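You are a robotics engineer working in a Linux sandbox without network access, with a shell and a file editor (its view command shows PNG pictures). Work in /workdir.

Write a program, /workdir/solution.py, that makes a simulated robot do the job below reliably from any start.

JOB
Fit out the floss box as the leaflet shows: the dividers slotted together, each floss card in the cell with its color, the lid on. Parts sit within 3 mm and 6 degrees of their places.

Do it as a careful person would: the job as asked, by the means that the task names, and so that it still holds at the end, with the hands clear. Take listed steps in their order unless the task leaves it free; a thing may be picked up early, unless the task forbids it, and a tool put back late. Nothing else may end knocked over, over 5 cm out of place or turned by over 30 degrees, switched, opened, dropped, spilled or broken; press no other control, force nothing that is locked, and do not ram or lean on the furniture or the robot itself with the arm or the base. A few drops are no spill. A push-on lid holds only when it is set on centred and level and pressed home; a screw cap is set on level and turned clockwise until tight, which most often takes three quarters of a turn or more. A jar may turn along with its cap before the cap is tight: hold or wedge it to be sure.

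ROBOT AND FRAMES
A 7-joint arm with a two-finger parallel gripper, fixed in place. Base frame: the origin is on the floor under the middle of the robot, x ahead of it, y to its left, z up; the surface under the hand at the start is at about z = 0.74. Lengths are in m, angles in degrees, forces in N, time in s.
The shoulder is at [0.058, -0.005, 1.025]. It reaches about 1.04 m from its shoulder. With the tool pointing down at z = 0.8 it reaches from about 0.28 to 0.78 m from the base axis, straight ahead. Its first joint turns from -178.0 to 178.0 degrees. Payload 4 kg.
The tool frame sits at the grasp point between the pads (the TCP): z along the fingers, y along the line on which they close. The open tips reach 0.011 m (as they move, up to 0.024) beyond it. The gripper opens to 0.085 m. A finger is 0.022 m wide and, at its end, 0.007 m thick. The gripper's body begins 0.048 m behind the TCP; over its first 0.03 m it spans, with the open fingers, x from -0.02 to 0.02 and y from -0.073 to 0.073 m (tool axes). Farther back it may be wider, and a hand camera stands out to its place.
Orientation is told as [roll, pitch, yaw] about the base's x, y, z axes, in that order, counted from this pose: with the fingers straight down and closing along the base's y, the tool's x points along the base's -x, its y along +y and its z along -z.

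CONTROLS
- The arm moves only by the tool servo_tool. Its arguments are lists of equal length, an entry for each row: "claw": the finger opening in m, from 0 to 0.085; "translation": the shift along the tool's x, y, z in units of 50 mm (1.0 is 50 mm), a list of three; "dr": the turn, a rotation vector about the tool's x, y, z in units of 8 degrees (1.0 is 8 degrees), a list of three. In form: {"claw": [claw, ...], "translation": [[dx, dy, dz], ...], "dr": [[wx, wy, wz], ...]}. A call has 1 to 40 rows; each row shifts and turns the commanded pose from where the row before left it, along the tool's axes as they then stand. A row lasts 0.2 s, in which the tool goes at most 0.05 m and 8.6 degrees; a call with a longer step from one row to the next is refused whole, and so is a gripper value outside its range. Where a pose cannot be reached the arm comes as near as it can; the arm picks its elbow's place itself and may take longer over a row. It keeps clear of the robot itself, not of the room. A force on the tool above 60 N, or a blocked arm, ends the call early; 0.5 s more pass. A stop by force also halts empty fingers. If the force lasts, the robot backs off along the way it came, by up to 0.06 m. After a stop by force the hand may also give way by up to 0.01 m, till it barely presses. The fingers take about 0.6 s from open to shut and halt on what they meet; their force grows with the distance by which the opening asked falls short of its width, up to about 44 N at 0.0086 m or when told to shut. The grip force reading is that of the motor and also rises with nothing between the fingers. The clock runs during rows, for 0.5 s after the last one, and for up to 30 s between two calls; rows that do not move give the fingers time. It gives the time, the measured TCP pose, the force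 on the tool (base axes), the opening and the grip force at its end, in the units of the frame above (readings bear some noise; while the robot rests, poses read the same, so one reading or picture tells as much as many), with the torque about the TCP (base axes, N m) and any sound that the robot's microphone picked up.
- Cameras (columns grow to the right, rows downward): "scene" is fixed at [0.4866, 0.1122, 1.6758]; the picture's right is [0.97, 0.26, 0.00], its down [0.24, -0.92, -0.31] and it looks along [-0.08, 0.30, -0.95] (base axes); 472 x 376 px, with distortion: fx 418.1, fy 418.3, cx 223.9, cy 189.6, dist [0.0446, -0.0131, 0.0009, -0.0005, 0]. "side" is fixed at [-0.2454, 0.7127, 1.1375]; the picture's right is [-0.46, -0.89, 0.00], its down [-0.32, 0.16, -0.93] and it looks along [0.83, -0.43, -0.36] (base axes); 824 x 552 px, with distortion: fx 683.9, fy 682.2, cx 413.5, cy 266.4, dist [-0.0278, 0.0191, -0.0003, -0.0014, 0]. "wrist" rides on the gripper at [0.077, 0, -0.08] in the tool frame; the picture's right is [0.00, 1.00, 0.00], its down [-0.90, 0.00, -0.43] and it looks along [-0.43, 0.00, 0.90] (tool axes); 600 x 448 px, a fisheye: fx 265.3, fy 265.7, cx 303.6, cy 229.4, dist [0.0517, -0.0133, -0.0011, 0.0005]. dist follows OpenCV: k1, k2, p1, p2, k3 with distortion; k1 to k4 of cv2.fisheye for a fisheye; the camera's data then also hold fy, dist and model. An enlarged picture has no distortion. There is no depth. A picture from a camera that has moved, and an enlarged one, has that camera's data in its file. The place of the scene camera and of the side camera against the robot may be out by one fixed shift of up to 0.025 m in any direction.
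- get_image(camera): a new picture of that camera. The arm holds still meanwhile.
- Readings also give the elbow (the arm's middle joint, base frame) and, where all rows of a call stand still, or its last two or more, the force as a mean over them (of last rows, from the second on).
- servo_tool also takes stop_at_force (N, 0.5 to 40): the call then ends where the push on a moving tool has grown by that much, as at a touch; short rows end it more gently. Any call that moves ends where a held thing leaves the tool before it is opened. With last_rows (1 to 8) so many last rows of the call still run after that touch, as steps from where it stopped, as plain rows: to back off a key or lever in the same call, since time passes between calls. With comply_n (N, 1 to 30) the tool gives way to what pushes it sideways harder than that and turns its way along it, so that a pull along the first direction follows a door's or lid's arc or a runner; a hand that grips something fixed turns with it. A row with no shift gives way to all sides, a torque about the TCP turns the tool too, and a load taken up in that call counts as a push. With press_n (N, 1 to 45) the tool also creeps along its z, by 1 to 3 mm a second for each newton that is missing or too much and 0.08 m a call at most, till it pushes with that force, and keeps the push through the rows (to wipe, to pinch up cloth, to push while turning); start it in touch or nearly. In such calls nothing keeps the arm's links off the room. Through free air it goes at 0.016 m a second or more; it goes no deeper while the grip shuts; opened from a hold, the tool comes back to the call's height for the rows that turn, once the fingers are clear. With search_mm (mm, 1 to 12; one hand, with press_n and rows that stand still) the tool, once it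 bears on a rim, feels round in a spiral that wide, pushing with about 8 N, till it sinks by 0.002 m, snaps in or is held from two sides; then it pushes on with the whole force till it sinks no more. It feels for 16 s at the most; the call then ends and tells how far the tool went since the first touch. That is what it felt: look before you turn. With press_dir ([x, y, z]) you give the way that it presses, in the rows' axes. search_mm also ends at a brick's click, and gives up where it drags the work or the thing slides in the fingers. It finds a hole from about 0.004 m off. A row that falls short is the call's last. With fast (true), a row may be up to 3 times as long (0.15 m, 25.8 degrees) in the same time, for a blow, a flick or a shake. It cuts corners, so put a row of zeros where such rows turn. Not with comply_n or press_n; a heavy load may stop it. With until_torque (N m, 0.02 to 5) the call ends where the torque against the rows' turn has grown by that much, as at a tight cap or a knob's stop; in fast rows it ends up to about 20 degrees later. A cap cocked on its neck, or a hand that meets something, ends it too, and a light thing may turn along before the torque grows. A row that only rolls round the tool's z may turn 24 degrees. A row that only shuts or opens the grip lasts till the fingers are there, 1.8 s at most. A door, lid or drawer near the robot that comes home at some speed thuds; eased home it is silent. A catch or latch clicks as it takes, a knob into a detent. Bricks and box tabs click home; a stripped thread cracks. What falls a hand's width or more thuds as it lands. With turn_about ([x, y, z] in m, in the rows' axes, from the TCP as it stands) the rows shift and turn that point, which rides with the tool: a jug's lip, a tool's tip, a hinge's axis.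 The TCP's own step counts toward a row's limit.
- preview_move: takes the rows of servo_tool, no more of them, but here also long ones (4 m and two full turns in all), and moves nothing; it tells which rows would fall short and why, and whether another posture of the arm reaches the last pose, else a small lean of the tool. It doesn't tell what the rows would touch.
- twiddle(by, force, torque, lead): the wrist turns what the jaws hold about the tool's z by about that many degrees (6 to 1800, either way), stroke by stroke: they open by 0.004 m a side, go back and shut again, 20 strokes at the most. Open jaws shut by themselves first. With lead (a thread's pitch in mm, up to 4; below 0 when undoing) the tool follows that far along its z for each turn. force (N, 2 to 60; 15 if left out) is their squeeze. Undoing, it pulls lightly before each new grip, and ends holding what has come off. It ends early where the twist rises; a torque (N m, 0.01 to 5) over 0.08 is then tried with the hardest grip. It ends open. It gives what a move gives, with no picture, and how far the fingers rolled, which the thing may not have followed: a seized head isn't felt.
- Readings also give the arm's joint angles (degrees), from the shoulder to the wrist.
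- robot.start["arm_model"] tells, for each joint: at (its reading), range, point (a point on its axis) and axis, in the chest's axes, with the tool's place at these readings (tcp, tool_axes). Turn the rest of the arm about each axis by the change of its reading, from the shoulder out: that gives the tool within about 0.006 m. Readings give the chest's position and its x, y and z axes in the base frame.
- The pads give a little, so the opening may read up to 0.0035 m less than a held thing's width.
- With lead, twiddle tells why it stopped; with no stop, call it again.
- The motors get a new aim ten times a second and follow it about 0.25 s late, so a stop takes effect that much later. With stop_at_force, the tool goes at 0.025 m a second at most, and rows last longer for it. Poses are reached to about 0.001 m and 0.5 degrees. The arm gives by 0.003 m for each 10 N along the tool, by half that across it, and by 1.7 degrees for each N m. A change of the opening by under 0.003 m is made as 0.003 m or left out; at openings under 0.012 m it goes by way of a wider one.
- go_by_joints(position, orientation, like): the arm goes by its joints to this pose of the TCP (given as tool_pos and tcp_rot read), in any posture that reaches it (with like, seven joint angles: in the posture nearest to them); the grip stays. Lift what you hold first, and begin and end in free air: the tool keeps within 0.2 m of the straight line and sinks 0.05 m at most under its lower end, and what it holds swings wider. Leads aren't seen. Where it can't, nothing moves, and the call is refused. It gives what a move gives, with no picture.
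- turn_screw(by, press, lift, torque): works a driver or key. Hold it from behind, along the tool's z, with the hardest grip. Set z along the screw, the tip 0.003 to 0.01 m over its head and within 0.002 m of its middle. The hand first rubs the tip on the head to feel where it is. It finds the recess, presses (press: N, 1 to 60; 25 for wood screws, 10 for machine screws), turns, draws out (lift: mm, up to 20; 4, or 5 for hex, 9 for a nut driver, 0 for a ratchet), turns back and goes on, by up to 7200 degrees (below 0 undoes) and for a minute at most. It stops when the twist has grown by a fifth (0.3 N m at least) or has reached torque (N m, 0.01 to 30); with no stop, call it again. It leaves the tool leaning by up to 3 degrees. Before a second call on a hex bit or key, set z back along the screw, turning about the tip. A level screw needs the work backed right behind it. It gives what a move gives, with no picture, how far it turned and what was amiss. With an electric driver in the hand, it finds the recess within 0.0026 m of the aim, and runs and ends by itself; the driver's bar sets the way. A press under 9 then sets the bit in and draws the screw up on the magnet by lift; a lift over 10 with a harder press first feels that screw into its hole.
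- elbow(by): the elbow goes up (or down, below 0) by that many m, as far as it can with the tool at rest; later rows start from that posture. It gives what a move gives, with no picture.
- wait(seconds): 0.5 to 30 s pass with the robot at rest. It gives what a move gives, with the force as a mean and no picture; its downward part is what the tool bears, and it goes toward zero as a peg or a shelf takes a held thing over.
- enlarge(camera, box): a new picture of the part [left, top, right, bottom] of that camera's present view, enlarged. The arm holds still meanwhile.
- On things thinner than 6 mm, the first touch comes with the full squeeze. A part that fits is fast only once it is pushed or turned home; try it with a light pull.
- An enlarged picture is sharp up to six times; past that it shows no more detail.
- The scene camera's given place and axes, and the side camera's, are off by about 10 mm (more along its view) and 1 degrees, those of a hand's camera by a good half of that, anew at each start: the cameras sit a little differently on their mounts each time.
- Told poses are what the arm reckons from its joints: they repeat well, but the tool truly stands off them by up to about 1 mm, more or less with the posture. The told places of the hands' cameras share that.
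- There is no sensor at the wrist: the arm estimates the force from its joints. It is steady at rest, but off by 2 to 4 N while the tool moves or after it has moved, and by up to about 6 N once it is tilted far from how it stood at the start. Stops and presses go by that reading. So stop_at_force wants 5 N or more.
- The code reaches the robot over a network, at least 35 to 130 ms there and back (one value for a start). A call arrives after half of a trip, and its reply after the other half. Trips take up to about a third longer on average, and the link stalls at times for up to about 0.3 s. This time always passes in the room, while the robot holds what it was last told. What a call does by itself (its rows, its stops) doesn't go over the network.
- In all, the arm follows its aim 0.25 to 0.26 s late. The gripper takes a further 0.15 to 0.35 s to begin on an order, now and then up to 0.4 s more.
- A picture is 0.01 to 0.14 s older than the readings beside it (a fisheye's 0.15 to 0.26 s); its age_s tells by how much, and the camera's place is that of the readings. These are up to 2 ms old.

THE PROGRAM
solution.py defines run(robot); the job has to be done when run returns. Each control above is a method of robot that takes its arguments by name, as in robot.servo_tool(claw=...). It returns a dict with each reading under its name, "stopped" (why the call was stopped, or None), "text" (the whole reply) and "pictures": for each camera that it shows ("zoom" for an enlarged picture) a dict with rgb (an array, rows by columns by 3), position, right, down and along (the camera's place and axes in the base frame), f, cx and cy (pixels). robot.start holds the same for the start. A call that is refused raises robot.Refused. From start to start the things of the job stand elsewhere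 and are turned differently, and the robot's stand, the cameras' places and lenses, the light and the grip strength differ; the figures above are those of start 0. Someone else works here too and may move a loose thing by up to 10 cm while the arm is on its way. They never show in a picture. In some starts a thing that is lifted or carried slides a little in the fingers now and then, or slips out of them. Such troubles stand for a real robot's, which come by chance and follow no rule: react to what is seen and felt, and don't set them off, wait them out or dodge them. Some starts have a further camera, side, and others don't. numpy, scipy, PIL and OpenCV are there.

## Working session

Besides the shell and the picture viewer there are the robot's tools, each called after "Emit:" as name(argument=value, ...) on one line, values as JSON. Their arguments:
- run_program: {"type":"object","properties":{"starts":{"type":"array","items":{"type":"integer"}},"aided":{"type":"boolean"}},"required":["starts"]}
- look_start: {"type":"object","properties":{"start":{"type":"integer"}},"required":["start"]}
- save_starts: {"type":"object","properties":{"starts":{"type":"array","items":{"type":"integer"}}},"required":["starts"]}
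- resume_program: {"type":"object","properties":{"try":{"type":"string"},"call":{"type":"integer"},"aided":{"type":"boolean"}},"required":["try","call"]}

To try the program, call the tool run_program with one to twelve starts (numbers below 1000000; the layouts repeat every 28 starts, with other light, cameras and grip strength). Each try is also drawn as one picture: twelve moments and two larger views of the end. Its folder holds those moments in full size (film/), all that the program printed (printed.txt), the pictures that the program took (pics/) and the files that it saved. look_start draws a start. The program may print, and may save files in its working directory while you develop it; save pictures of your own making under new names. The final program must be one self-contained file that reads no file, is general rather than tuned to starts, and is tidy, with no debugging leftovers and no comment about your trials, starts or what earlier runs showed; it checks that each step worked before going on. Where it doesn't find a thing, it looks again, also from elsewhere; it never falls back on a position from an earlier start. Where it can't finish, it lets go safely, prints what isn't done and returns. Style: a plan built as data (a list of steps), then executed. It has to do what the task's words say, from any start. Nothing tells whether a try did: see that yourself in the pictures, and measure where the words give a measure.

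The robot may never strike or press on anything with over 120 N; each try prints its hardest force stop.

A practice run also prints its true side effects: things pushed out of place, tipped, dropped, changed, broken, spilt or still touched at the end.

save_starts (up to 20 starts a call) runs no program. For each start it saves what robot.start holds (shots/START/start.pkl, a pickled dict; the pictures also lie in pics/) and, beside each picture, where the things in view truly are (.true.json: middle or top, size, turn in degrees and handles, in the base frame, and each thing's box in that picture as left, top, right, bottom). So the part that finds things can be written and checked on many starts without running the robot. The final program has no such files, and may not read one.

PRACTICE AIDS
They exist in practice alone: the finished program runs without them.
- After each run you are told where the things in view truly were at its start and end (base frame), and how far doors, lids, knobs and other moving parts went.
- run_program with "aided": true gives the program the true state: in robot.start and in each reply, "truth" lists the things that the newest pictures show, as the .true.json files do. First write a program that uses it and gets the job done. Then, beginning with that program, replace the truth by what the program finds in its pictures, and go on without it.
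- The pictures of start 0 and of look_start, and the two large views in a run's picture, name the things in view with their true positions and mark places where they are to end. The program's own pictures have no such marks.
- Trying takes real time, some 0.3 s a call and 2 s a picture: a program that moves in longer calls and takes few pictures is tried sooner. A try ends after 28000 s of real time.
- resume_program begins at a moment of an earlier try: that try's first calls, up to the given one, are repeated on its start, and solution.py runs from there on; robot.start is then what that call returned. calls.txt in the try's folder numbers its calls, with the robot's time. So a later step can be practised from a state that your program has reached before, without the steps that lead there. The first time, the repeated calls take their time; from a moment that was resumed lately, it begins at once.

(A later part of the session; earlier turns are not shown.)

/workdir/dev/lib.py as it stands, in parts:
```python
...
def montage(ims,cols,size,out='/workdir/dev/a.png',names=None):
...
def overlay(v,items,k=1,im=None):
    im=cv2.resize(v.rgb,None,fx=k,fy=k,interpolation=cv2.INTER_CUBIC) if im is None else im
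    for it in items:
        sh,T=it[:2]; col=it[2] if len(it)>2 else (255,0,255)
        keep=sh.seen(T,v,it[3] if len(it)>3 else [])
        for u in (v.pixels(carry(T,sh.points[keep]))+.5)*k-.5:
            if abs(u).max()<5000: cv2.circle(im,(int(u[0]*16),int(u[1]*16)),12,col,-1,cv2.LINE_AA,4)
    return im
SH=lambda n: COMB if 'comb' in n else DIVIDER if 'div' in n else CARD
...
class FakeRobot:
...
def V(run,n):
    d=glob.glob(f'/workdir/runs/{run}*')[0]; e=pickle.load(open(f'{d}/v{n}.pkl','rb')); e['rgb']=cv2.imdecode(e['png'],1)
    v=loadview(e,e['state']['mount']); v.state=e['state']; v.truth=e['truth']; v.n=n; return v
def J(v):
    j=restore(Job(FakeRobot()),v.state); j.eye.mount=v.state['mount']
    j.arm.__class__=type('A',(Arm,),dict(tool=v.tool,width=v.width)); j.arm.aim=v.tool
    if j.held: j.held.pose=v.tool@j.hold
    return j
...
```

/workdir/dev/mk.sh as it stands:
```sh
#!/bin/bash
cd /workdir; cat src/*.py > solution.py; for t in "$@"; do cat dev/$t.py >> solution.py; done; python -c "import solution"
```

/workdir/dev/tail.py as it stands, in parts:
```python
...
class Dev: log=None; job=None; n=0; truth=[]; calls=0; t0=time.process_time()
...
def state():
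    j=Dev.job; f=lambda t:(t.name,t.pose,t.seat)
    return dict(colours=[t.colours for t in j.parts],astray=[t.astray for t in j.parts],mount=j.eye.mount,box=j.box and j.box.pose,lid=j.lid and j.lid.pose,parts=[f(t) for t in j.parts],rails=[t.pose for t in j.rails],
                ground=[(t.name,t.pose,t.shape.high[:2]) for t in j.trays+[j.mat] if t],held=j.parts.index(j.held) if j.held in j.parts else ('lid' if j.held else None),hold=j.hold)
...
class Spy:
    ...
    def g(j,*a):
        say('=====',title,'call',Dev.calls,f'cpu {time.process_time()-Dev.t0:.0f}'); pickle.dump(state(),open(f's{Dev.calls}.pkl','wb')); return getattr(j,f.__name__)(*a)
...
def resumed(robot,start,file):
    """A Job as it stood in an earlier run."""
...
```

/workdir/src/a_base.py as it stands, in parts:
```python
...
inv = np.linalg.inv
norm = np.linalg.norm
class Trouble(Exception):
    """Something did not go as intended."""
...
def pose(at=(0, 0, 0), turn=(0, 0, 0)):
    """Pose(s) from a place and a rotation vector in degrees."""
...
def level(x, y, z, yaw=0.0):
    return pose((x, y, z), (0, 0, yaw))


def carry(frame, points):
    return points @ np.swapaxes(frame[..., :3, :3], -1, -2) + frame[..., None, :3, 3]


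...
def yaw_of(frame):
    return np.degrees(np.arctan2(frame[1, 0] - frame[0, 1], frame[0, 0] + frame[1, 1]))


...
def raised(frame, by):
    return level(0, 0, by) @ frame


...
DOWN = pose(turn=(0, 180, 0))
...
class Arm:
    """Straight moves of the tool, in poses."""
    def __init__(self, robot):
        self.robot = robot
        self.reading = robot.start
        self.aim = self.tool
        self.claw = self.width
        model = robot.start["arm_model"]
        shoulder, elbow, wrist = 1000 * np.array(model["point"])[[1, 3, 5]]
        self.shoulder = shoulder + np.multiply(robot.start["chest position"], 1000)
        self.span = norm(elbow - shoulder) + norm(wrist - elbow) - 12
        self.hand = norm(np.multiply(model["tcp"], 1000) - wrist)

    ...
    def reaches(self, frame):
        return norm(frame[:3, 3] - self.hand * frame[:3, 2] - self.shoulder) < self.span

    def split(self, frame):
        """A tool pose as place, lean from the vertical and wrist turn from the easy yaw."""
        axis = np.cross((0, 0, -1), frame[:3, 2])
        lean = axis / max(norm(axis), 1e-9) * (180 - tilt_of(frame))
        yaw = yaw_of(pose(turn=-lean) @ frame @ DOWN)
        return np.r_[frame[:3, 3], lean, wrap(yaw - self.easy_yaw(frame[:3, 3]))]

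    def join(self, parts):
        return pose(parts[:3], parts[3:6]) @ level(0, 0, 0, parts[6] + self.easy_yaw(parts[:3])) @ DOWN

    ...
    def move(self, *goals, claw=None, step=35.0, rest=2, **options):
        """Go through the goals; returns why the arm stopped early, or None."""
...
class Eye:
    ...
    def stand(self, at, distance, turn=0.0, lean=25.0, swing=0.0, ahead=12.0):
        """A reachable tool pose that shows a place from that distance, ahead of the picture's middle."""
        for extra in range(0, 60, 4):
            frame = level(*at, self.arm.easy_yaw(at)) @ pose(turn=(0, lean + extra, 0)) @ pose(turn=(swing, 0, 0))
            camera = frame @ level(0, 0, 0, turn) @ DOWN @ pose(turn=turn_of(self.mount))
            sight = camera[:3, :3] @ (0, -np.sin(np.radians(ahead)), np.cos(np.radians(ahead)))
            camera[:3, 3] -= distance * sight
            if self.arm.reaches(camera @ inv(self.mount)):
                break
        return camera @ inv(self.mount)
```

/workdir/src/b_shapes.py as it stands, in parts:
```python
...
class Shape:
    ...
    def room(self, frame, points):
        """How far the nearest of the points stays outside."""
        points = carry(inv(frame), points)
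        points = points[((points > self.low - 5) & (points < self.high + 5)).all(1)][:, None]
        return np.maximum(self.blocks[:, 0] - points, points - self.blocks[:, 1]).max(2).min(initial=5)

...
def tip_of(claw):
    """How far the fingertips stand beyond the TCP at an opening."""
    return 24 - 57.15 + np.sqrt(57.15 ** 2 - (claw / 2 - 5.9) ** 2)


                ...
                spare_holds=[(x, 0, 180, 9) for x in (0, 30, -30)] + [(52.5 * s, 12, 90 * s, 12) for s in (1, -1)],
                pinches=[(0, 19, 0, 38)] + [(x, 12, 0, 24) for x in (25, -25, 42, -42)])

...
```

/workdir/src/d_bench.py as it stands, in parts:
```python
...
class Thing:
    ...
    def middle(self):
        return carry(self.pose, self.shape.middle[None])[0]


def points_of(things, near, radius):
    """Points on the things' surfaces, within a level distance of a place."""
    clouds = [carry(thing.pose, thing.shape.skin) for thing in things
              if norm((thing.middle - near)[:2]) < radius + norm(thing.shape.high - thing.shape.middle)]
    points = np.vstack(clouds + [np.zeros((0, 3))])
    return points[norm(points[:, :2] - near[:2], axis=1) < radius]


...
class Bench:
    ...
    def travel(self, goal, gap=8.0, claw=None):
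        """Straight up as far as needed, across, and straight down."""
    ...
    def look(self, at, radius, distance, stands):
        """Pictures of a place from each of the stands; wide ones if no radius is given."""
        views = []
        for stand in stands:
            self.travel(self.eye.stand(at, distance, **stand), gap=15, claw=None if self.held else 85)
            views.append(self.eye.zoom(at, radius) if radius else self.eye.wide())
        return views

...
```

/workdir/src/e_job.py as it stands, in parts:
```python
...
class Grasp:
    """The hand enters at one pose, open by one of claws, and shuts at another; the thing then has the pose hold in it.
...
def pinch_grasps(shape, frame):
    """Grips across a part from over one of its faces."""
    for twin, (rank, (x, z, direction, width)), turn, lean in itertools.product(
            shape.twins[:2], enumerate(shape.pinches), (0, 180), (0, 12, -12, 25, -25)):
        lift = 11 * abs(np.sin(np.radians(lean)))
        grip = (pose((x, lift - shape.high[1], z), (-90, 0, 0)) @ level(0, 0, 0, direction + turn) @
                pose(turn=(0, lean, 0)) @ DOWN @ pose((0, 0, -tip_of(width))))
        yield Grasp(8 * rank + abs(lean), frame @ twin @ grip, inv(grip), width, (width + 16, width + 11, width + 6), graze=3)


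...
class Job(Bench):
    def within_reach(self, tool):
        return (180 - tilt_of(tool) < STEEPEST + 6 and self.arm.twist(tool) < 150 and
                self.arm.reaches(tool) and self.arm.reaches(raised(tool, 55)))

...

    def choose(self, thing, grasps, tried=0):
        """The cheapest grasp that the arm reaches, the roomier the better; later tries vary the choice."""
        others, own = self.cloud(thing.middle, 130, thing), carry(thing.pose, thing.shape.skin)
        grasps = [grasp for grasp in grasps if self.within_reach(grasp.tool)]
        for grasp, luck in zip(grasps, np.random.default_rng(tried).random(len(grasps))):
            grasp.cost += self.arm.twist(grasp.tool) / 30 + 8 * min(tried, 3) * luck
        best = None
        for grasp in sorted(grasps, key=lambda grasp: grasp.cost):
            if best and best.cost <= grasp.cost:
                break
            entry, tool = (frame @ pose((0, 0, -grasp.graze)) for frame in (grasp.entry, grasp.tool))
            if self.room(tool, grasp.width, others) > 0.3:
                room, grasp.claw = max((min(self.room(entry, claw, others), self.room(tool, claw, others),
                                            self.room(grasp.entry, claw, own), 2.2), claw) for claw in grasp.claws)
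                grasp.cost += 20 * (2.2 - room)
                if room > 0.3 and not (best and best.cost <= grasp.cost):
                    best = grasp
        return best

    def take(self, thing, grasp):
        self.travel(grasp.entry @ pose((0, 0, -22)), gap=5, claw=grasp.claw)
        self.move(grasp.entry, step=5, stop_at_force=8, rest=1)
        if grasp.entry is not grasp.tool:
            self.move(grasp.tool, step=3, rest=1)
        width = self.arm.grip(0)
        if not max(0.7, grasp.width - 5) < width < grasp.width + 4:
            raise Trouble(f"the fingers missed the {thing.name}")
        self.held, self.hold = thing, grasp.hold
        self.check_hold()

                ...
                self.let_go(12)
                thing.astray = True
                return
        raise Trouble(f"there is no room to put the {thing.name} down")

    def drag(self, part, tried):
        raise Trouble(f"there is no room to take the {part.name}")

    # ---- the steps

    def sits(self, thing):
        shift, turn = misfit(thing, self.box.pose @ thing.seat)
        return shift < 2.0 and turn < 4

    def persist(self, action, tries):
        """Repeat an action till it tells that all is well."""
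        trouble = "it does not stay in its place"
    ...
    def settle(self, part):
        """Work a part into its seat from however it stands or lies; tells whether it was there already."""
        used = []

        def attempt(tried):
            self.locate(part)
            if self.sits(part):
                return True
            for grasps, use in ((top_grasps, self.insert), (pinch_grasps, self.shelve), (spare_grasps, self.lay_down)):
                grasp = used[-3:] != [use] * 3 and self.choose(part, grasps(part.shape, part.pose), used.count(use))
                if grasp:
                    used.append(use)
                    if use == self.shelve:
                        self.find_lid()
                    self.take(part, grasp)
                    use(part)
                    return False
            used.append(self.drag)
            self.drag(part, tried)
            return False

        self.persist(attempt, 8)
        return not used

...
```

Emit:
run_program(starts=[7,1], aided=true)

```text
start 7: the program ran to its end; ended at 139 s after 70 calls; force stops 0; side effects: none; picture: runs/021_start7/film.png
truly, at the start (base frame, m): floss box middle [0.435, 0.378, 0.758], turned -45.0 degrees; comb strip middle [0.584, 0.109, 0.762], turned 45.0 degrees; comb strip middle [0.613, 0.08, 0.762], turned 45.0 degrees; tab divider middle [0.464, 0.229, 0.769], turned -45.0 degrees; tab divider middle [0.493, 0.2, 0.769], turned -45.0 degrees; tab divider middle [0.523, 0.17, 0.769], turned -45.0 degrees; tab divider middle [0.553, 0.14, 0.769], turned -45.0 degrees; floss card middle [0.302, 0.571, 0.77], turned -45.0 degrees; floss card middle [0.202, 0.536, 0.77], turned -45.0 degrees; floss card middle [0.367, 0.506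, 0.77], turned -45.0 degrees; floss card middle [0.237, 0.636, 0.77], turned -45.0 degrees; floss card middle [0.267, 0.471, 0.77], turned -45.0 degrees; floss card middle [0.234, 0.504, 0.77], turned -45.0 degrees; floss card middle [0.334, 0.538, 0.77], turned -45.0 degrees; floss card middle [0.299, 0.439, 0.77], turned -45.0 degrees; floss card middle [0.269, 0.603, 0.77], turned -45.0 degrees
truly, at the end (base frame, m): floss box middle [0.435, 0.378, 0.758], turned -45.0 degrees; comb strip middle [0.445, 0.38, 0.773], turned 148.0 degrees; comb strip middle [0.613, 0.08, 0.762], turned 45.0 degrees; tab divider middle [0.463, 0.23, 0.769], turned -45.0 degrees; tab divider middle [0.493, 0.2, 0.769], turned -45.0 degrees; tab divider middle [0.523, 0.17, 0.769], turned -45.0 degrees; tab divider middle [0.553, 0.14, 0.769], turned -45.0 degrees; floss card middle [0.302, 0.571, 0.77], turned -45.0 degrees; floss card middle [0.202, 0.536, 0.77], turned -45.0 degrees; floss card middle [0.367, 0.506, 0.77], turned -45.0 degrees; floss card middle [0.237, 0.636, 0.77], turned -45.0 degrees; floss card middle [0.267, 0.471, 0.77], turned -45.0 degrees; floss card middle [0.234, 0.504, 0.77], turned -45.0 degrees; floss card middle [0.334, 0.538, 0.77], turned -45.0 degrees; floss card middle [0.299, 0.439, 0.77], turned -45.0 degrees; floss card middle [0.269, 0.603, 0.77], turned -45.0 degrees
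Stopped at 'comb strip 1': the arm stopped: fell short. Not done: comb strip 1, comb strip 2, tab divider 1, tab divider 2, tab divider 3, tab divider 4, red card, orange card, yellow card, green card, teal card, blue card, purple card, pink card, grey card, black card, check of the contents, lid

start 1: the program ran to its end; ended at 313 s after 91 calls; force stops 0; side effects: none; picture: runs/021_start1/film.png
truly, at the start (base frame, m): floss box middle [0.581, 0.299, 0.758], turned -136.0 degrees; comb strip middle [0.692, 0.002, 0.762], turned 44.0 degrees; comb strip middle [0.721, -0.028, 0.762], turned 44.0 degrees; tab divider middle [0.573, 0.124, 0.769], turned -46.0 degrees; tab divider middle [0.603, 0.094, 0.769], turned -46.0 degrees; tab divider middle [0.632, 0.064, 0.769], turned -46.0 degrees; tab divider middle [0.661, 0.034, 0.769], turned -46.0 degrees; floss card middle [0.408, 0.462, 0.77], turned -45.0 degrees; floss card middle [0.308, 0.427, 0.77], turned -45.0 degrees; floss card middle [0.473, 0.397, 0.77], turned -45.0 degrees; floss card middle [0.343, 0.527, 0.77], turned -45.0 degrees; floss card middle [0.373, 0.362, 0.77], turned -45.0 degrees; floss card middle [0.34, 0.395, 0.77], turned -45.0 degrees; floss card middle [0.44, 0.43, 0.77], turned -45.0 degrees; floss card middle [0.406, 0.33, 0.77], turned -45.0 degrees; floss card middle [0.375, 0.495, 0.77], turned -45.0 degrees
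truly, at the end (base frame, m): floss box middle [0.581, 0.299, 0.758], turned -136.0 degrees; comb strip middle [0.618, 0.234, 0.745], turned 44.0 degrees; comb strip middle [0.721, -0.028, 0.762], turned 44.0 degrees; tab divider middle [0.573, 0.124, 0.769], turned -46.0 degrees; tab divider middle [0.603, 0.094, 0.769], turned -46.0 degrees; tab divider middle [0.632, 0.064, 0.769], turned -46.0 degrees; tab divider middle [0.661, 0.034, 0.769], turned -46.0 degrees; floss card middle [0.408, 0.462, 0.77], turned -45.0 degrees; floss card middle [0.308, 0.427, 0.77], turned -45.0 degrees; floss card middle [0.473, 0.397, 0.77], turned -45.0 degrees; floss card middle [0.343, 0.527, 0.77], turned -45.0 degrees; floss card middle [0.373, 0.362, 0.77], turned -45.0 degrees; floss card middle [0.34, 0.395, 0.77], turned -45.0 degrees; floss card middle [0.44, 0.43, 0.77], turned -45.0 degrees; floss card middle [0.406, 0.33, 0.77], turned -45.0 degrees; floss card middle [0.375, 0.495, 0.77], turned -45.0 degrees
Stopped at 'comb strip 1': there is no room to take the comb strip. Not done: comb strip 1, comb strip 2, tab divider 1, tab divider 2, tab divider 3, tab divider 4, red card, orange card, yellow card, green card, teal card, blue card, purple card, pink card, grey card, black card, check of the contents, lid
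```

```bash
cd /workdir; for s in 7 1; do sed -n '/DROP/,$p' runs/021_start$s/log.txt | grep -v '^  view' | cut -c1-190 | head -34; done; cat > dev/sv.py <<'E'
# show search views: run, last view number
exec(open('/workdir/dev/lib.py').read())
ims=[];names=[]
for a in sys.argv[1:]:
    run,n=a.split(':'); n=int(n)
    try: nxt=V(run,n+1).state
    except Exception: nxt=None
    for k in (n-2,n-1,n):
        v=V(run,k); im=v.rgb.copy()
        if nxt:
            for (nm,T,_),(_,T0,_) in zip(nxt['parts'],v.state['parts']):
                if abs(T-T0).max()>1.5: im=overlay(v,[(SH(nm),T)],im=im)
        ims.append(im); names.append(f'{run} {k}')
montage(ims,3,430,names=names)
E
python dev/sv.py 021_start7:18 021_start1:18
```

```text
  DROP at row 17 of 18 call 30 [441.  385.2 819.3]
    move c31 t73.8 [441.1 385.2 819.4] [ 0.1  0.   0.  89.7] e w0.0 F[1.6, -1.1, 0.3]  
TROUBLE the comb strip slipped out
    move c32 t75.0 [441.1 385.2 819.3] [ 0.1  0.   0.  89.7] e w8.2 F[1.6, -1.0, 0.4]  
    move c33 t76.6 [441.3 385.2 834.8] [ 0.1  0.   0.  89.7] e[ 0.3  0.  -0.5] w8.2 F[0.5, -1.1, -0.9]  
    move c34 t77.7 [441.5 385.4 841.4] [ 0.1  0.   0.  89.7] e[ 0.5  0.2 -0.6] w8.2 F[0.2, -1.2, -0.9]  
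    move c35 t82.3 [378.8 414.9 902.6] [-18.7 -17.2  -0.   -6.7] e[-0.5  1.  -0.4] w85.0 F[-0.3, -0.3, 0.6]  
    move c37 t85.5 [359.  307.4 863.3] [ 26.1 -28.6   0.   -0.6] e[2.2 8.6 3.1] w85.0 F[2.1, -0.5, -1.1] fell short 
TROUBLE the arm stopped: fell short
    move c38 t86.3 [359.  307.9 863.4] [ 26.1 -28.5   0.   -0.5] e w85.0 F[2.1, -0.4, -1.1]  
    move c39 t87.8 [351.8 300.9 875.9] [ 26.  -28.6   0.   -0.6] e[0.2 0.2 0.1] w85.0 F[0.6, -0.1, 0.4]  
    move c40 t90.7 [378.8 414.3 903.2] [-18.5 -16.9  -0.   -6.7] e[-0.5  0.4  0.2] w85.0 F[0.6, -0.9, 0.3]  
    move c42 t94.1 [358.2 303.9 862.6] [ 28.1 -28.7   0.   -0.2] e[1.4 5.1 2.4] w85.0 F[0.6, 2.0, 0.9] fell short 
TROUBLE the arm stopped: fell short
    move c43 t94.9 [358.  303.8 862.3] [ 28.1 -28.6   0.   -0.2] e w85.0 F[0.6, 1.7, 1.0]  
    move c44 t96.8 [351.4 297.6 874.7] [ 28.1 -28.5   0.   -0.3] e[ 0.6  0.9 -0.1] w85.0 F[0.9, 0.0, -0.1]  
    move c45 t99.8 [379.7 414.  903. ] [-18.5 -16.9  -0.   -6.6] e[0.4 0.1 0. ] w85.0 F[2.2, -1.3, 0.8]  
    move c47 t102.7 [357.4 302.8 861.7] [ 28.8 -28.6   0.    0. ] e[0.6 4.  1.5] w85.0 F[0.4, -0.4, -0.8] fell short 
TROUBLE the arm stopped: fell short
    move c48 t103.5 [357.8 303.1 861.5] [ 28.5 -28.8   0.   -0.1] e w85.0 F[0.7, -0.5, -1.0]  
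    move c49 t105.1 [354.  298.7 872.3] [ 28.5 -28.4   0.   -0.1] e[ 3.9  3.3 -1.5] w85.0 F[0.8, 0.3, 0.5] fell short 
    move c50 t108.1 [379.3 414.3 901.9] [-18.7 -16.9  -0.   -6.9] e[ 0.   0.4 -1.1] w85.0 F[2.1, -1.1, 0.8]  
    move c52 t110.9 [356.9 302.6 862.2] [ 28.2 -28.7   0.   -0.4] e[0.1 3.8 2. ] w85.0 F[-0.3, 0.0, -0.8] fell short 
TROUBLE the arm stopped: fell short
    move c53 t111.7 [356.9 302.7 862.1] [ 28.  -28.7   0.   -0.3] e w85.0 F[-0.3, -0.4, -0.6]  
    move c54 t113.3 [352.8 298.3 872.7] [ 28.  -28.7   0.   -0.3] e[ 3.3  2.9 -1.7] w85.0 F[0.8, -1.0, -1.0] fell short 
    move c55 t116.3 [379.5 414.4 902. ] [-18.8 -17.   -0.   -6.6] e[ 0.2  0.5 -1. ] w85.0 F[0.9, -0.9, -1.1]  
    move c57 t119.2 [357.3 302.8 862.6] [ 28.5 -28.8   0.   -0.4] e[0.5 4.  2.4] w85.0 F[0.8, 0.1, 0.1] fell short 
TROUBLE the arm stopped: fell short
    move c58 t120.0 [357.7 302.8 862.4] [ 28.3 -28.9   0.   -0.3] e w85.0 F[0.5, -0.7, -0.2]  
    move c59 t121.4 [354.4 298.5 872. ] [ 28.3 -28.5   0.   -0.3] e[ 4.5  3.  -2.8] w85.0 F[2.0, 0.1, -1.3] fell short 
    move c60 t124.4 [378.4 413.6 902.7] [-18.6 -17.1  -0.   -6.6] e[-0.9 -0.3 -0.3] w85.0 F[0.5, -0.9, 0.7]  
    move c62 t127.4 [357.4 302.8 861.6] [ 28.3 -28.7   0.   -0.2] e[0.6 4.  1.4] w85.0 F[0.8, -0.6, 0.0] fell short 
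TROUBLE the arm stopped: fell short
  DROP at row 9 of 15 call 30 [598.7 261.3 833.7]
    move c31 t74.1 [598.4 261.6 833.5] [-0.1  0.1  0.  16.9] e w0.0 F[-1.6, -1.7, -3.4]  
TROUBLE the comb strip slipped out
    move c32 t75.3 [598.4 261.6 833.5] [-0.1  0.1  0.  16.9] e w8.1 F[-1.6, -1.7, -3.4]  
    move c33 t76.8 [598.  261.4 850.2] [-0.1  0.1  0.  16.9] e[-0.7  0.   0.5] w8.1 F[-1.8, -1.4, -2.9]  
    move c34 t77.8 [598.2 261.6 856.3] [-0.1  0.1  0.  16.9] e[-0.5  0.2  0.1] w8.1 F[-1.3, -1.9, -1.4]  
    move c35 t80.5 [553.1 308.5 908.6] [-22.7 -10.1  -0.   -5.4] e[-0.8 -0.1 -0. ] w85.3 F[-1.6, -2.0, -3.0]  
    move c37 t84.9 [492.4 203.4 865.6] [ 19.2 -37.7   0.    1.1] e[ 0.5 -1.  -0.2] w85.3 F[-1.5, -0.4, -1.8]  
    move c39 t88.5 [611.6 191.2 904.7] [21.9 12.5  0.   6.8] e[-0.3  0.7 -0.3] w85.3 F[0.6, -1.3, -1.8]  
  refit box v[14, 15, 16] q0.60 True [581.6 298.  749.3] y-137.2 t0.0 d[-0.4  0.5  0. ][-0.  0. -0.] ERR[ 0.6 -1.   0.8] ty-136.0 tt0
 search comb strip 1 v16 at [598.3 261.5] True 0.53/0.73 0.52/0.72 0.43/0.74 0.43/0.74 [626.3 224.  742.2] y43.5 t78.6 ERR[ 0.3 -1.4 -0.5] ty44.0 tt77 cpu 30
 sits comb strip False [67.4 78.6]
 drag comb strip call 40
TROUBLE there is no room to take the comb strip
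    move c41 t110.1 [611.6 191.4 905. ] [22.  12.4  0.   6.7] e w85.3 F[0.5, -1.2, -2.0]  
    move c42 t111.7 [615.4 184.5 919.4] [22.  12.4  0.   7.5] e[ 0.3 -0.4  0.1] w85.3 F[0.8, -2.0, -2.8]  
    move c43 t115.0 [576.3 282.5 908.7] [-23.4  -8.8  -0.   -5.4] e[-0.3  0.3  0.1] w85.3 F[-0.9, -3.3, -1.3]  
    move c45 t118.8 [509.6 180.8 865.8] [ 16.9 -38.6   0.    0.8] e[ 0.8 -0.8 -0. ] w85.3 F[-0.6, 0.3, -1.1]  
    move c47 t122.2 [627.2 161.1 904.8] [23.  10.9  0.   6.6] e[-0.6  0.2 -0.2] w85.3 F[-0.4, -1.6, -1.8]  
  refit box v[17, 18, 19] q0.73 True [582.2 299.  749.3] y-137.1 t0.0 d[-1.1 -0.2 -0. ][-0.   0.   0.1] ERR[ 1.2 -0.   0.8] ty-136.0 tt0
 search comb strip 1 v19 at [618.3 232.6] True 0.57/0.78 0.57/0.78 0.56/0.77 0.41/0.78 [626.6 224.5 742.5] y43.5 t79.8 ERR[ 0.6 -0.9 -0.4] ty44.0 tt77 cpu 50
 sits comb strip False [67.6 79.8]
 drag comb strip call 48
TROUBLE there is no room to take the comb strip
    move c49 t142.3 [627.2 161.3 904.9] [23.  10.9  0.   6.6] e w85.3 F[-0.5, -1.6, -1.8]  
    move c50 t143.9 [631.1 154.7 919.6] [23.  10.9  0.   7.3] e[ 0.6 -0.2  0.2] w85.3 F[0.7, -2.6, -1.0]  
    move c51 t147.2 [576.3 282.9 909.3] [-23.4  -8.9  -0.   -5.4] e[-0.6  0.2  0.7] w85.3 F[-2.6, -2.7, -1.4]  
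    move c53 t151.1 [510.6 181.3 865.1] [ 16.9 -38.7   0.    0.9] e[ 1.5 -0.8 -0.7] w85.3 F[-2.0, 0.9, -2.4]  
    move c55 t154.6 [628.4 161.8 904.7] [22.9 11.3  0.   7. ] e[ 0.3  0.3 -0.3] w85.3 F[-1.0, -2.9, -1.0]  
  refit box v[20, 21, 22] q0.67 True [582.4 298.6 749.3] y-137.2 t0.0 d[ 0.1  0.3 -0. ][ 0.   0.  -0.1] ERR[ 1.4 -0.4  0.8] ty-136.0 tt0
 search comb strip 1 v22 at [618.6 233.1] True 0.56/0.83 0.55/0.83 0.53/0.83 0.44/0.82 [626.5 224.5 741.9] y42.9 t78.3 ERR[ 0.5 -0.9 -0.7] ty44.0 tt77 cpu 69
 sits comb strip False [67.3 78.3]
 drag comb strip call 56
TROUBLE there is no room to take the comb strip
```

View /workdir/dev/a.png

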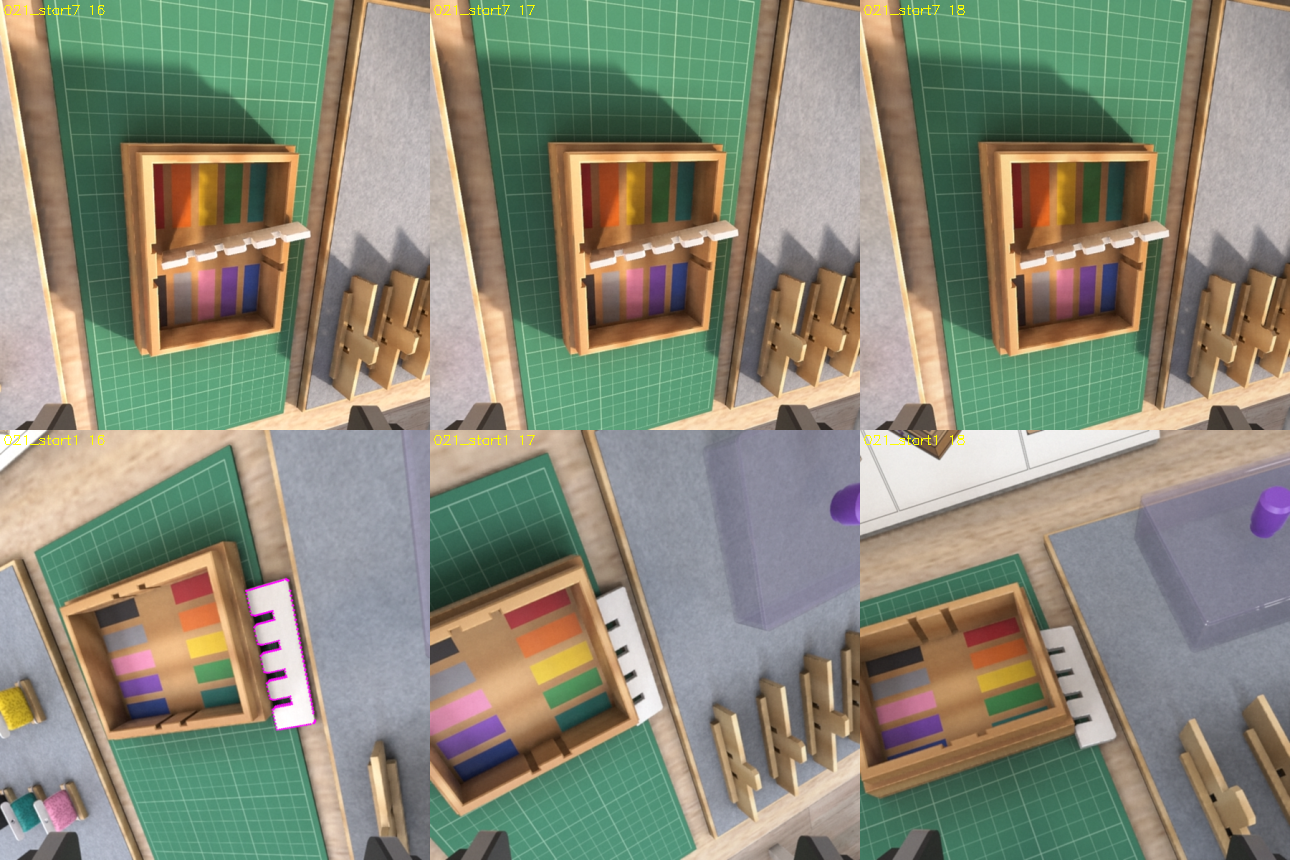

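```bash
cd /workdir && cat > dev/t2.py <<'E'
exec(open('/workdir/dev/lib.py').read())
for s in (0,7):
    r=FakeRobot(s); m=r.start['arm_model']
    for k in m: print(k,np.round(m[k],3).tolist() if not isinstance(m[k],str) else m[k])
    a=Arm(r); print(a.shoulder,a.span,a.hand)
T=a.join(np.array([358,304,862,28.3,-28.7,0,0])); print(norm(T[:3,3]-a.hand*T[:3,2]-a.shoulder))
E
python dev/t2.py; cat dev/reach.py
```

```text
at [-23.56, 35.55, -54.23, 79.53, 28.65, 79.29, 149.21]
range [[-175.0, 175.0], [-126.0, 126.0], [-175.0, 175.0], [2.0, 145.0], [-175.0, 175.0], [-117.0, 117.0], [-175.0, 175.0]]
point [[0.06, 0.0, -0.128], [0.058, -0.005, 0.0], [0.167, -0.06, 0.171], [0.277, -0.103, 0.345], [0.451, 0.006, 0.31], [0.54, 0.06, 0.29], [0.54, 0.06, 0.122]]
axis [[0.0, 0.0, 1.0], [0.4, 0.917, 0.0], [-0.533, 0.232, -0.814], [-0.372, 0.8, 0.472], [-0.844, -0.502, 0.186], [-0.511, 0.86, 0.001], [0.001, -0.0, 1.0]]
import json,glob,numpy as np
for i in range(28):
    th={}
    for f in glob.glob(f'shots/{i}/pics/*.true.json'):
        for t in json.load(open(f))['things']: th[(t['name'],tuple(t['centre']))]=t
    d=lambda n:[np.hypot(k[1][0]-0.06,k[1][1]) for k in th if k[0]==n]
    cs=np.array([k[1][:2] for k in th if k[0]=='floss card']); c=np.array([k[1][:2] for k in th if k[0]=='comb strip'])
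    print(i,'cards %.3f-%.3f'%(min(d('floss card')),max(d('floss card'))),'comb %.3f'%max(d('comb strip')),'div %.3f'%min(d('tab divider')),'box %.3f'%d('floss box')[0], cs.mean(0).round(3), c[-1])Traceback (most recent call last):
  File "/workdir/dev/t2.py", line 4, in <module>
    for k in m: print(k,np.round(m[k],3).tolist() if not isinstance(m[k],str) else m[k])
                        ~~~~~~~~^^^^^^^^
    return _wrapfunc(a, 'round', decimals=decimals, out=out)
    return _wrapit(obj, method, *args, **kwds)
    result = getattr(arr, method)(*args, **kwds)
numpy._core._exceptions._UFuncOutputCastingError: Cannot cast ufunc 'multiply' output from dtype('float64') to dtype('bool') with casting rule 'same_kind'
```

```bash
cd /workdir && python - <<'E'
def sub(f,a,b):
    s=open(f).read(); assert s.count(a)==1,(f,a,s.count(a)); open(f,'w').write(s.replace(a,b))
f='src/a_base.py'
sub(f,'''        self.span = norm(elbow - shoulder) + norm(wrist - elbow) - 12
''','''        self.links = norm(elbow - shoulder), norm(wrist - elbow)
''')
sub(f,'''        return norm(frame[:3, 3] - self.hand * frame[:3, 2] - self.shoulder) < self.span
''','''        """Whether elbow and wrist stay clear of their stops, with the elbow up."""
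        (upper, fore), (x, y, z) = self.links, frame[:3, 3] - self.hand * frame[:3, 2] - self.shoulder
        span = norm((x, y, z))
        if not 265 < span < upper + fore - 12:
            return False
        dip = np.arccos((fore ** 2 + span ** 2 - upper ** 2) / (2 * fore * span)) - np.arcsin(z / span)
        return frame[:3, 2] @ np.r_[np.cos(dip) * np.array([x, y]) / np.hypot(x, y), -np.sin(dip)] > -0.1
''')
sub(f,'''        for extra in range(0, 60, 4):
''','''        for extra in sorted(range(-40, 60, 4), key=abs):
''')
E
cat > dev/x2.py <<'E'
def run(robot):
    j=resumed(robot,1,'021_start1/v17.pkl'); part=j.parts[1]; a=j.arm
    def tr():
        j.look(part.middle,80,200,[{}]); t=min((x for x in Dev.truth if x['name']=='comb strip'),key=lambda x:norm(np.multiply(x['centre'],1000)-part.middle)); print(t['centre'],t['yaw'],t['tilt']); return np.multiply(t['centre'],1000)
    m=tr(); way=part.pose[:3,0]*np.sign(part.pose[:3,0]@m); way[2]=0; side=np.array([-way[1],way[0],0])
    for d,F in ((way*40,6),(way*45,12),(side*25,10)):
        T=level(*(m+(0,0,2)),yaw_of(level(0,0,0,43.5))+180)@DOWN@pose((0,0,-tip_of(0)))
        j.travel(raised(T,15),claw=0); print(a.move(raised(T,-4),step=3,stop_at_force=6,rest=1),(a.tool-T)[:3,3],a.reading['wrist_force'])
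        print(a.move(pose(d)@a.aim,step=4,rest=1,press_n=F),(a.tool-T)[:3,3],a.reading['wrist_force'],a.reading['text'][:300]); a.aim=a.tool
        a.move(raised(a.aim,20),step=6); part.pose=pose(d)@part.pose; n=tr(); print('moved',n-m,'of',d); m=n
E
dev/mk.sh tail x2
```

```text
(no output)
```

Emit:
resume_program(try="021_start1", call=40, aided=true)

```text
start 1: the program ran to its end; ended at 132 s after 23 calls; force stops 0; side effects: none; picture: runs/022_start1/film.png
truly, at the start (base frame, m): floss box middle [0.581, 0.299, 0.758], turned -136.0 degrees; comb strip middle [0.692, 0.002, 0.762], turned 44.0 degrees; comb strip middle [0.721, -0.028, 0.762], turned 44.0 degrees; tab divider middle [0.573, 0.124, 0.769], turned -46.0 degrees; tab divider middle [0.603, 0.094, 0.769], turned -46.0 degrees; tab divider middle [0.632, 0.064, 0.769], turned -46.0 degrees; tab divider middle [0.661, 0.034, 0.769], turned -46.0 degrees; floss card middle [0.408, 0.462, 0.77], turned -45.0 degrees; floss card middle [0.308, 0.427, 0.77], turned -45.0 degrees; floss card middle [0.473, 0.397, 0.77], turned -45.0 degrees; floss card middle [0.343, 0.527, 0.77], turned -45.0 degrees; floss card middle [0.373, 0.362, 0.77], turned -45.0 degrees; floss card middle [0.34, 0.395, 0.77], turned -45.0 degrees; floss card middle [0.44, 0.43, 0.77], turned -45.0 degrees; floss card middle [0.406, 0.33, 0.77], turned -45.0 degrees; floss card middle [0.375, 0.495, 0.77], turned -45.0 degrees
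truly, at the end (base frame, m): floss box middle [0.566, 0.32, 0.758], turned -140.0 degrees; comb strip middle [0.619, 0.234, 0.744], turned 44.0 degrees; comb strip middle [0.721, -0.028, 0.762], turned 44.0 degrees; tab divider middle [0.573, 0.124, 0.769], turned -46.0 degrees; tab divider middle [0.603, 0.094, 0.769], turned -46.0 degrees; tab divider middle [0.632, 0.064, 0.769], turned -46.0 degrees; tab divider middle [0.661, 0.034, 0.769], turned -46.0 degrees; floss card middle [0.408, 0.462, 0.77], turned -45.0 degrees; floss card middle [0.308, 0.427, 0.77], turned -45.0 degrees; floss card middle [0.473, 0.397, 0.77], turned -45.0 degrees; floss card middle [0.343, 0.527, 0.77], turned -45.0 degrees; floss card middle [0.373, 0.362, 0.77], turned -45.0 degrees; floss card middle [0.34, 0.395, 0.77], turned -45.0 degrees; floss card middle [0.44, 0.43, 0.77], turned -45.0 degrees; floss card middle [0.406, 0.33, 0.77], turned -45.0 degrees; floss card middle [0.375, 0.495, 0.77], turned -45.0 degrees
[0.618, 0.234, 0.745] 44.0 77
stopped in row 5: the force on the tool changed by as much as was asked; the commanded pose now lies on the row's line, as far along as the tool got [-0.3  0.3 10.1] [-0.2, -3.2, 1.4]
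fell short [28.6 27.3  0.4] [-5.2, -6.4, 6.0] time: 98.8
tool_pos: [0.6466, 0.2613, 0.7711]
tcp_rot: [-0.1, 0.0, -136.4]
wrist_force: [-5.2, -6.4, 6.0]
moment: [0.43, -0.14, 0.02]
gripper_width: 0.0
gripper_force: 31.9
joint angles: [36.5, 62.9, 31.1, 58.8, 149.6, -65.6, -143.8]
elbow: [0.3662, 0.219, 1.214]
joints allow a turn about the tool's
[0.618, 0.234, 0.745] 44.0 78
moved [0. 0. 0.] of [29.3 27.2  0. ]
stopped in row 8: the force on the tool changed by as much as was asked; the commanded pose now lies on the row's line, as far along as the tool got [0.1 0.  0.5] [-1.5, -1.9, -1.0]
fell short [33.6 25.5 -0.4] [-3.6, -8.6, 10.5] time: 113.1
tool_pos: [0.6516, 0.2595, 0.7703]
tcp_rot: [0.4, -0.3, -136.6]
wrist_force: [-3.6, -8.6, 10.5]
moment: [0.16, 0.34, 0.06]
gripper_width: 0.0
gripper_force: 30.2
joint angles: [36.7, 63.9, 32.6, 57.2, 148.8, -66.7, -143.9]
elbow: [0.368, 0.2221, 1.2069]
joints allow a turn about the tool
[0.619, 0.234, 0.745] 44.0 78
moved [1. 0. 0.] of [33.  30.6  0. ]
stopped in row 8: the force on the tool changed by as much as was asked; the commanded pose now lies on the row's line, as far along as the tool got [0.3 0.  0.6] [-1.2, -2.0, 0.0]
fell short [-14.4  17.8  -3.4] [1.8, -3.4, 5.7] time: 126.3
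tool_pos: [0.6046, 0.2518, 0.7673]
tcp_rot: [0.1, 0.1, -136.4]
wrist_force: [1.8, -3.4, 5.7]
moment: [0.35, 0.04, 0.12]
gripper_width: 0.0
gripper_force: 31.9
joint angles: [40.6, 58.4, 32.7, 71.8, 147.5, -58.7, -140.1]
elbow: [0.3382, 0.2291, 1.2421]
joints allow a turn about the tool's
[0.619, 0.234, 0.744] 44.0 79
moved [ 0.  0. -1.] of [-17.   18.3   0. ]
```

```bash
cd /workdir && cat > dev/ed.py <<'E'
def sub(f,a,b,n=1):
    f='/workdir/'+f; s=open(f).read(); assert s.count(a)==n,(f,a,s.count(a)); open(f,'w').write(s.replace(a,b))
def between(f,a,b,new):
    f='/workdir/'+f; s=open(f).read(); assert s.count(a)==1,(a,s.count(a)); i=s.index(a); k=s.index(b,i) if b else len(s); open(f,'w').write(s[:i]+new+s[k:])
A,B,C,D,E,F='src/a_base.py src/b_shapes.py src/c_fit.py src/d_bench.py src/e_job.py src/f_plan.py'.split()
E
python - <<'X'
exec(open('/workdir/dev/ed.py').read())
sub(B,"pinches=[(0, 19, 0, 38)] + [(x, 12, 0, 24) for x in (25, -25, 42, -42)])","pinches=[(0, 19, 0, 38)] + [(x, 12, 0, 24) for x in (25, -25, 42, -42)] + [(0, 37, 90, 20)])")
sub(E,'''    for twin, (rank, (x, z, direction, width)), turn, lean in itertools.product(
            shape.twins[:2], enumerate(shape.pinches), (0, 180), (0, 12, -12, 25, -25)):
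        lift = 11 * abs(np.sin(np.radians(lean)))
''','''    for twin, (rank, (x, z, direction, width)), turn, lean, less in itertools.product(
            shape.twins[:2], enumerate(shape.pinches), (0, 180), (0, 12, -12, 25, -25), (-1.5, 0, 1.2)):
        lift = less + 11 * abs(np.sin(np.radians(lean)))
''')
sub(E,'''        yield Grasp(8 * rank + abs(lean), frame @ twin @ grip, inv(grip), width, (width + 16, width + 11, width + 6), graze=3)''',
'''        claws = (width + 16, width + 11, width + 7, width + 4)
        yield Grasp(8 * rank + abs(lean) + 10 * less, frame @ twin @ grip, inv(grip), width, claws, graze=1.8)


def pushes(shape, frame):
    """Ways to push a part by an edge with shut fingers: (cost, the tool's first pose, level direction)."""
    skin = carry(frame, shape.skin)
    for axis, sign, (turn, half), aside, deeper in itertools.product(
            (0, 1, 2), (1, -1), ((0, (11, 7)), (90, (7, 11)), (180, (11, 7)), (270, (7, 11))), (0, 5, -5, 12, -12), (2, 0, -1.5)):
        if abs(frame[2, axis]) < 0.75:
            track = level(*carry(frame, shape.middle[None])[0], np.degrees(np.arctan2(*sign * frame[1::-1, axis])))
            points = carry(inv(track), skin)
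            points = points[abs(points[:, 1] - aside) < half[1]]
            rear = points[points[:, 0] < points[:, 0].min() + 1.5]
            for tips in {rear[:, 2].min(), max(rear[:, 2].min(), rear[:, 2].max() - 4)}:
                tool = track @ level(rear[0, 0] - half[0] - 4, aside, tips - deeper + tip_of(0), turn) @ DOWN
                yield 3 * abs(aside) - 5 * deeper, tool, track[:3, 0]''')
between(E,'    def drag(self, part, tried):','    # ---- the steps','''    def push(self, part, tried):
        """Push a part that the fingers cannot get at to where they can, or at least elsewhere."""
        shape, cloud, own = part.shape, self.cloud(part.middle, 260, part), carry(part.pose, part.shape.skin)
        ground = cv2.convexHull(np.float32(points_of(self.trays, self.box.middle, 600)[:, :2]))
        snug = min(0.5, shape.room(raised(part.pose, 1.5), cloud)) - 1
        luck, options, ends = np.random.default_rng(tried).random, [], {}
        for cost, tool, way in pushes(shape, part.pose):
            if not self.within_reach(tool) or self.room(tool, 0, own) < 1 or self.room(raised(tool, 1), 0, cloud) < 0.8:
                continue
            for length in range(10, 190, 10):
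                end, last = pose(length * way) @ part.pose, pose((length + 4) * way) @ tool
                if (shape.room(raised(end, 1.5), cloud) < snug or self.room(raised(last, 1), 0, cloud) < 0.8 or
                        not self.arm.reaches(last) or cv2.pointPolygonTest(ground, (part.middle + length * way)[:2], True) < 10):
                    break
                key = (length, *np.round(way, 3))
                if key not in ends:
                    ends[key] = self.choose(Thing(part.name, shape, end), pinch_grasps(shape, end), without=part)
                worth = ends[key].cost + length / 2 if ends[key] else 300 + abs(length - 30)
                options.append((cost + worth + 30 * min(tried, 3) * luck(), tool, last, end))
        if not options:
            raise Trouble(f"there is no room to take the {part.name}")
        _, tool, last, end = min(options, key=lambda option: option[0])
        self.travel(raised(tool, 15), claw=0)
        self.touch(tool)
        part.astray = True
        self.arm.move(last, step=5, stop_at_force=10, rest=1)
        part.pose = pose(self.arm.tool[:3, 3] - last[:3, 3]) @ end
        self.arm.move(pose((tool - last)[:3, 3] * 2 / norm((tool - last)[:3, 3])) @ self.arm.aim, rest=0)

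''')
sub(E,"def choose(self, thing, grasps, tried=0):","def choose(self, thing, grasps, tried=0, without=None):")
sub(E,"self.cloud(thing.middle, 130, thing), carry","self.cloud(thing.middle, 130, thing, without), carry")
sub(E,'''    def take(self, thing, grasp):
        self.travel(grasp.entry @ pose((0, 0, -22)), gap=5, claw=grasp.claw)
        self.move(grasp.entry, step=5, stop_at_force=8, rest=1)
''','''    def touch(self, goal):
        """Go gently to a pose; meeting something just short of it will do."""
        self.arm.move(goal, step=5, stop_at_force=8, rest=1)
        if norm((self.arm.tool - goal)[:3, 3]) > 2.8:
            raise Trouble("something is in the fingers' way")

    def take(self, thing, grasp):
        self.travel(grasp.entry @ pose((0, 0, -22)), gap=5, claw=grasp.claw)
        self.touch(grasp.entry)
''')
sub(E,'''            used.append(self.drag)
            self.drag(part, tried)
''','''            self.push(part, used.count(self.push))
            used.append(self.push)
''')
sub(E,"self.persist(attempt, 8)","self.persist(attempt, 9)")
sub('dev/tail.py',"'drag'","'push'")
X
cat > dev/t1.py <<'E'
exec(open('/workdir/dev/lib.py').read())
v=V('021_start1',17); j=J(v); p=j.parts[1]
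j.travel=lambda *a,**k:None; j.touch=lambda g:print('start',g[:3,3]-p.middle,j.arm.split(g)[3:]); j.arm.move=lambda g,**k:print('to',g[:3,3]-p.middle)
t=time.time(); j.push(p,0); print(time.time()-t)
E
python dev/t1.py
```

```text
start [-39.18 -36.42  24.24] [  0.    0.    0.  -68.2]
to [-14.28 -13.27  24.24]
to [-37.72 -35.06  24.24]
19.994742155075073
```

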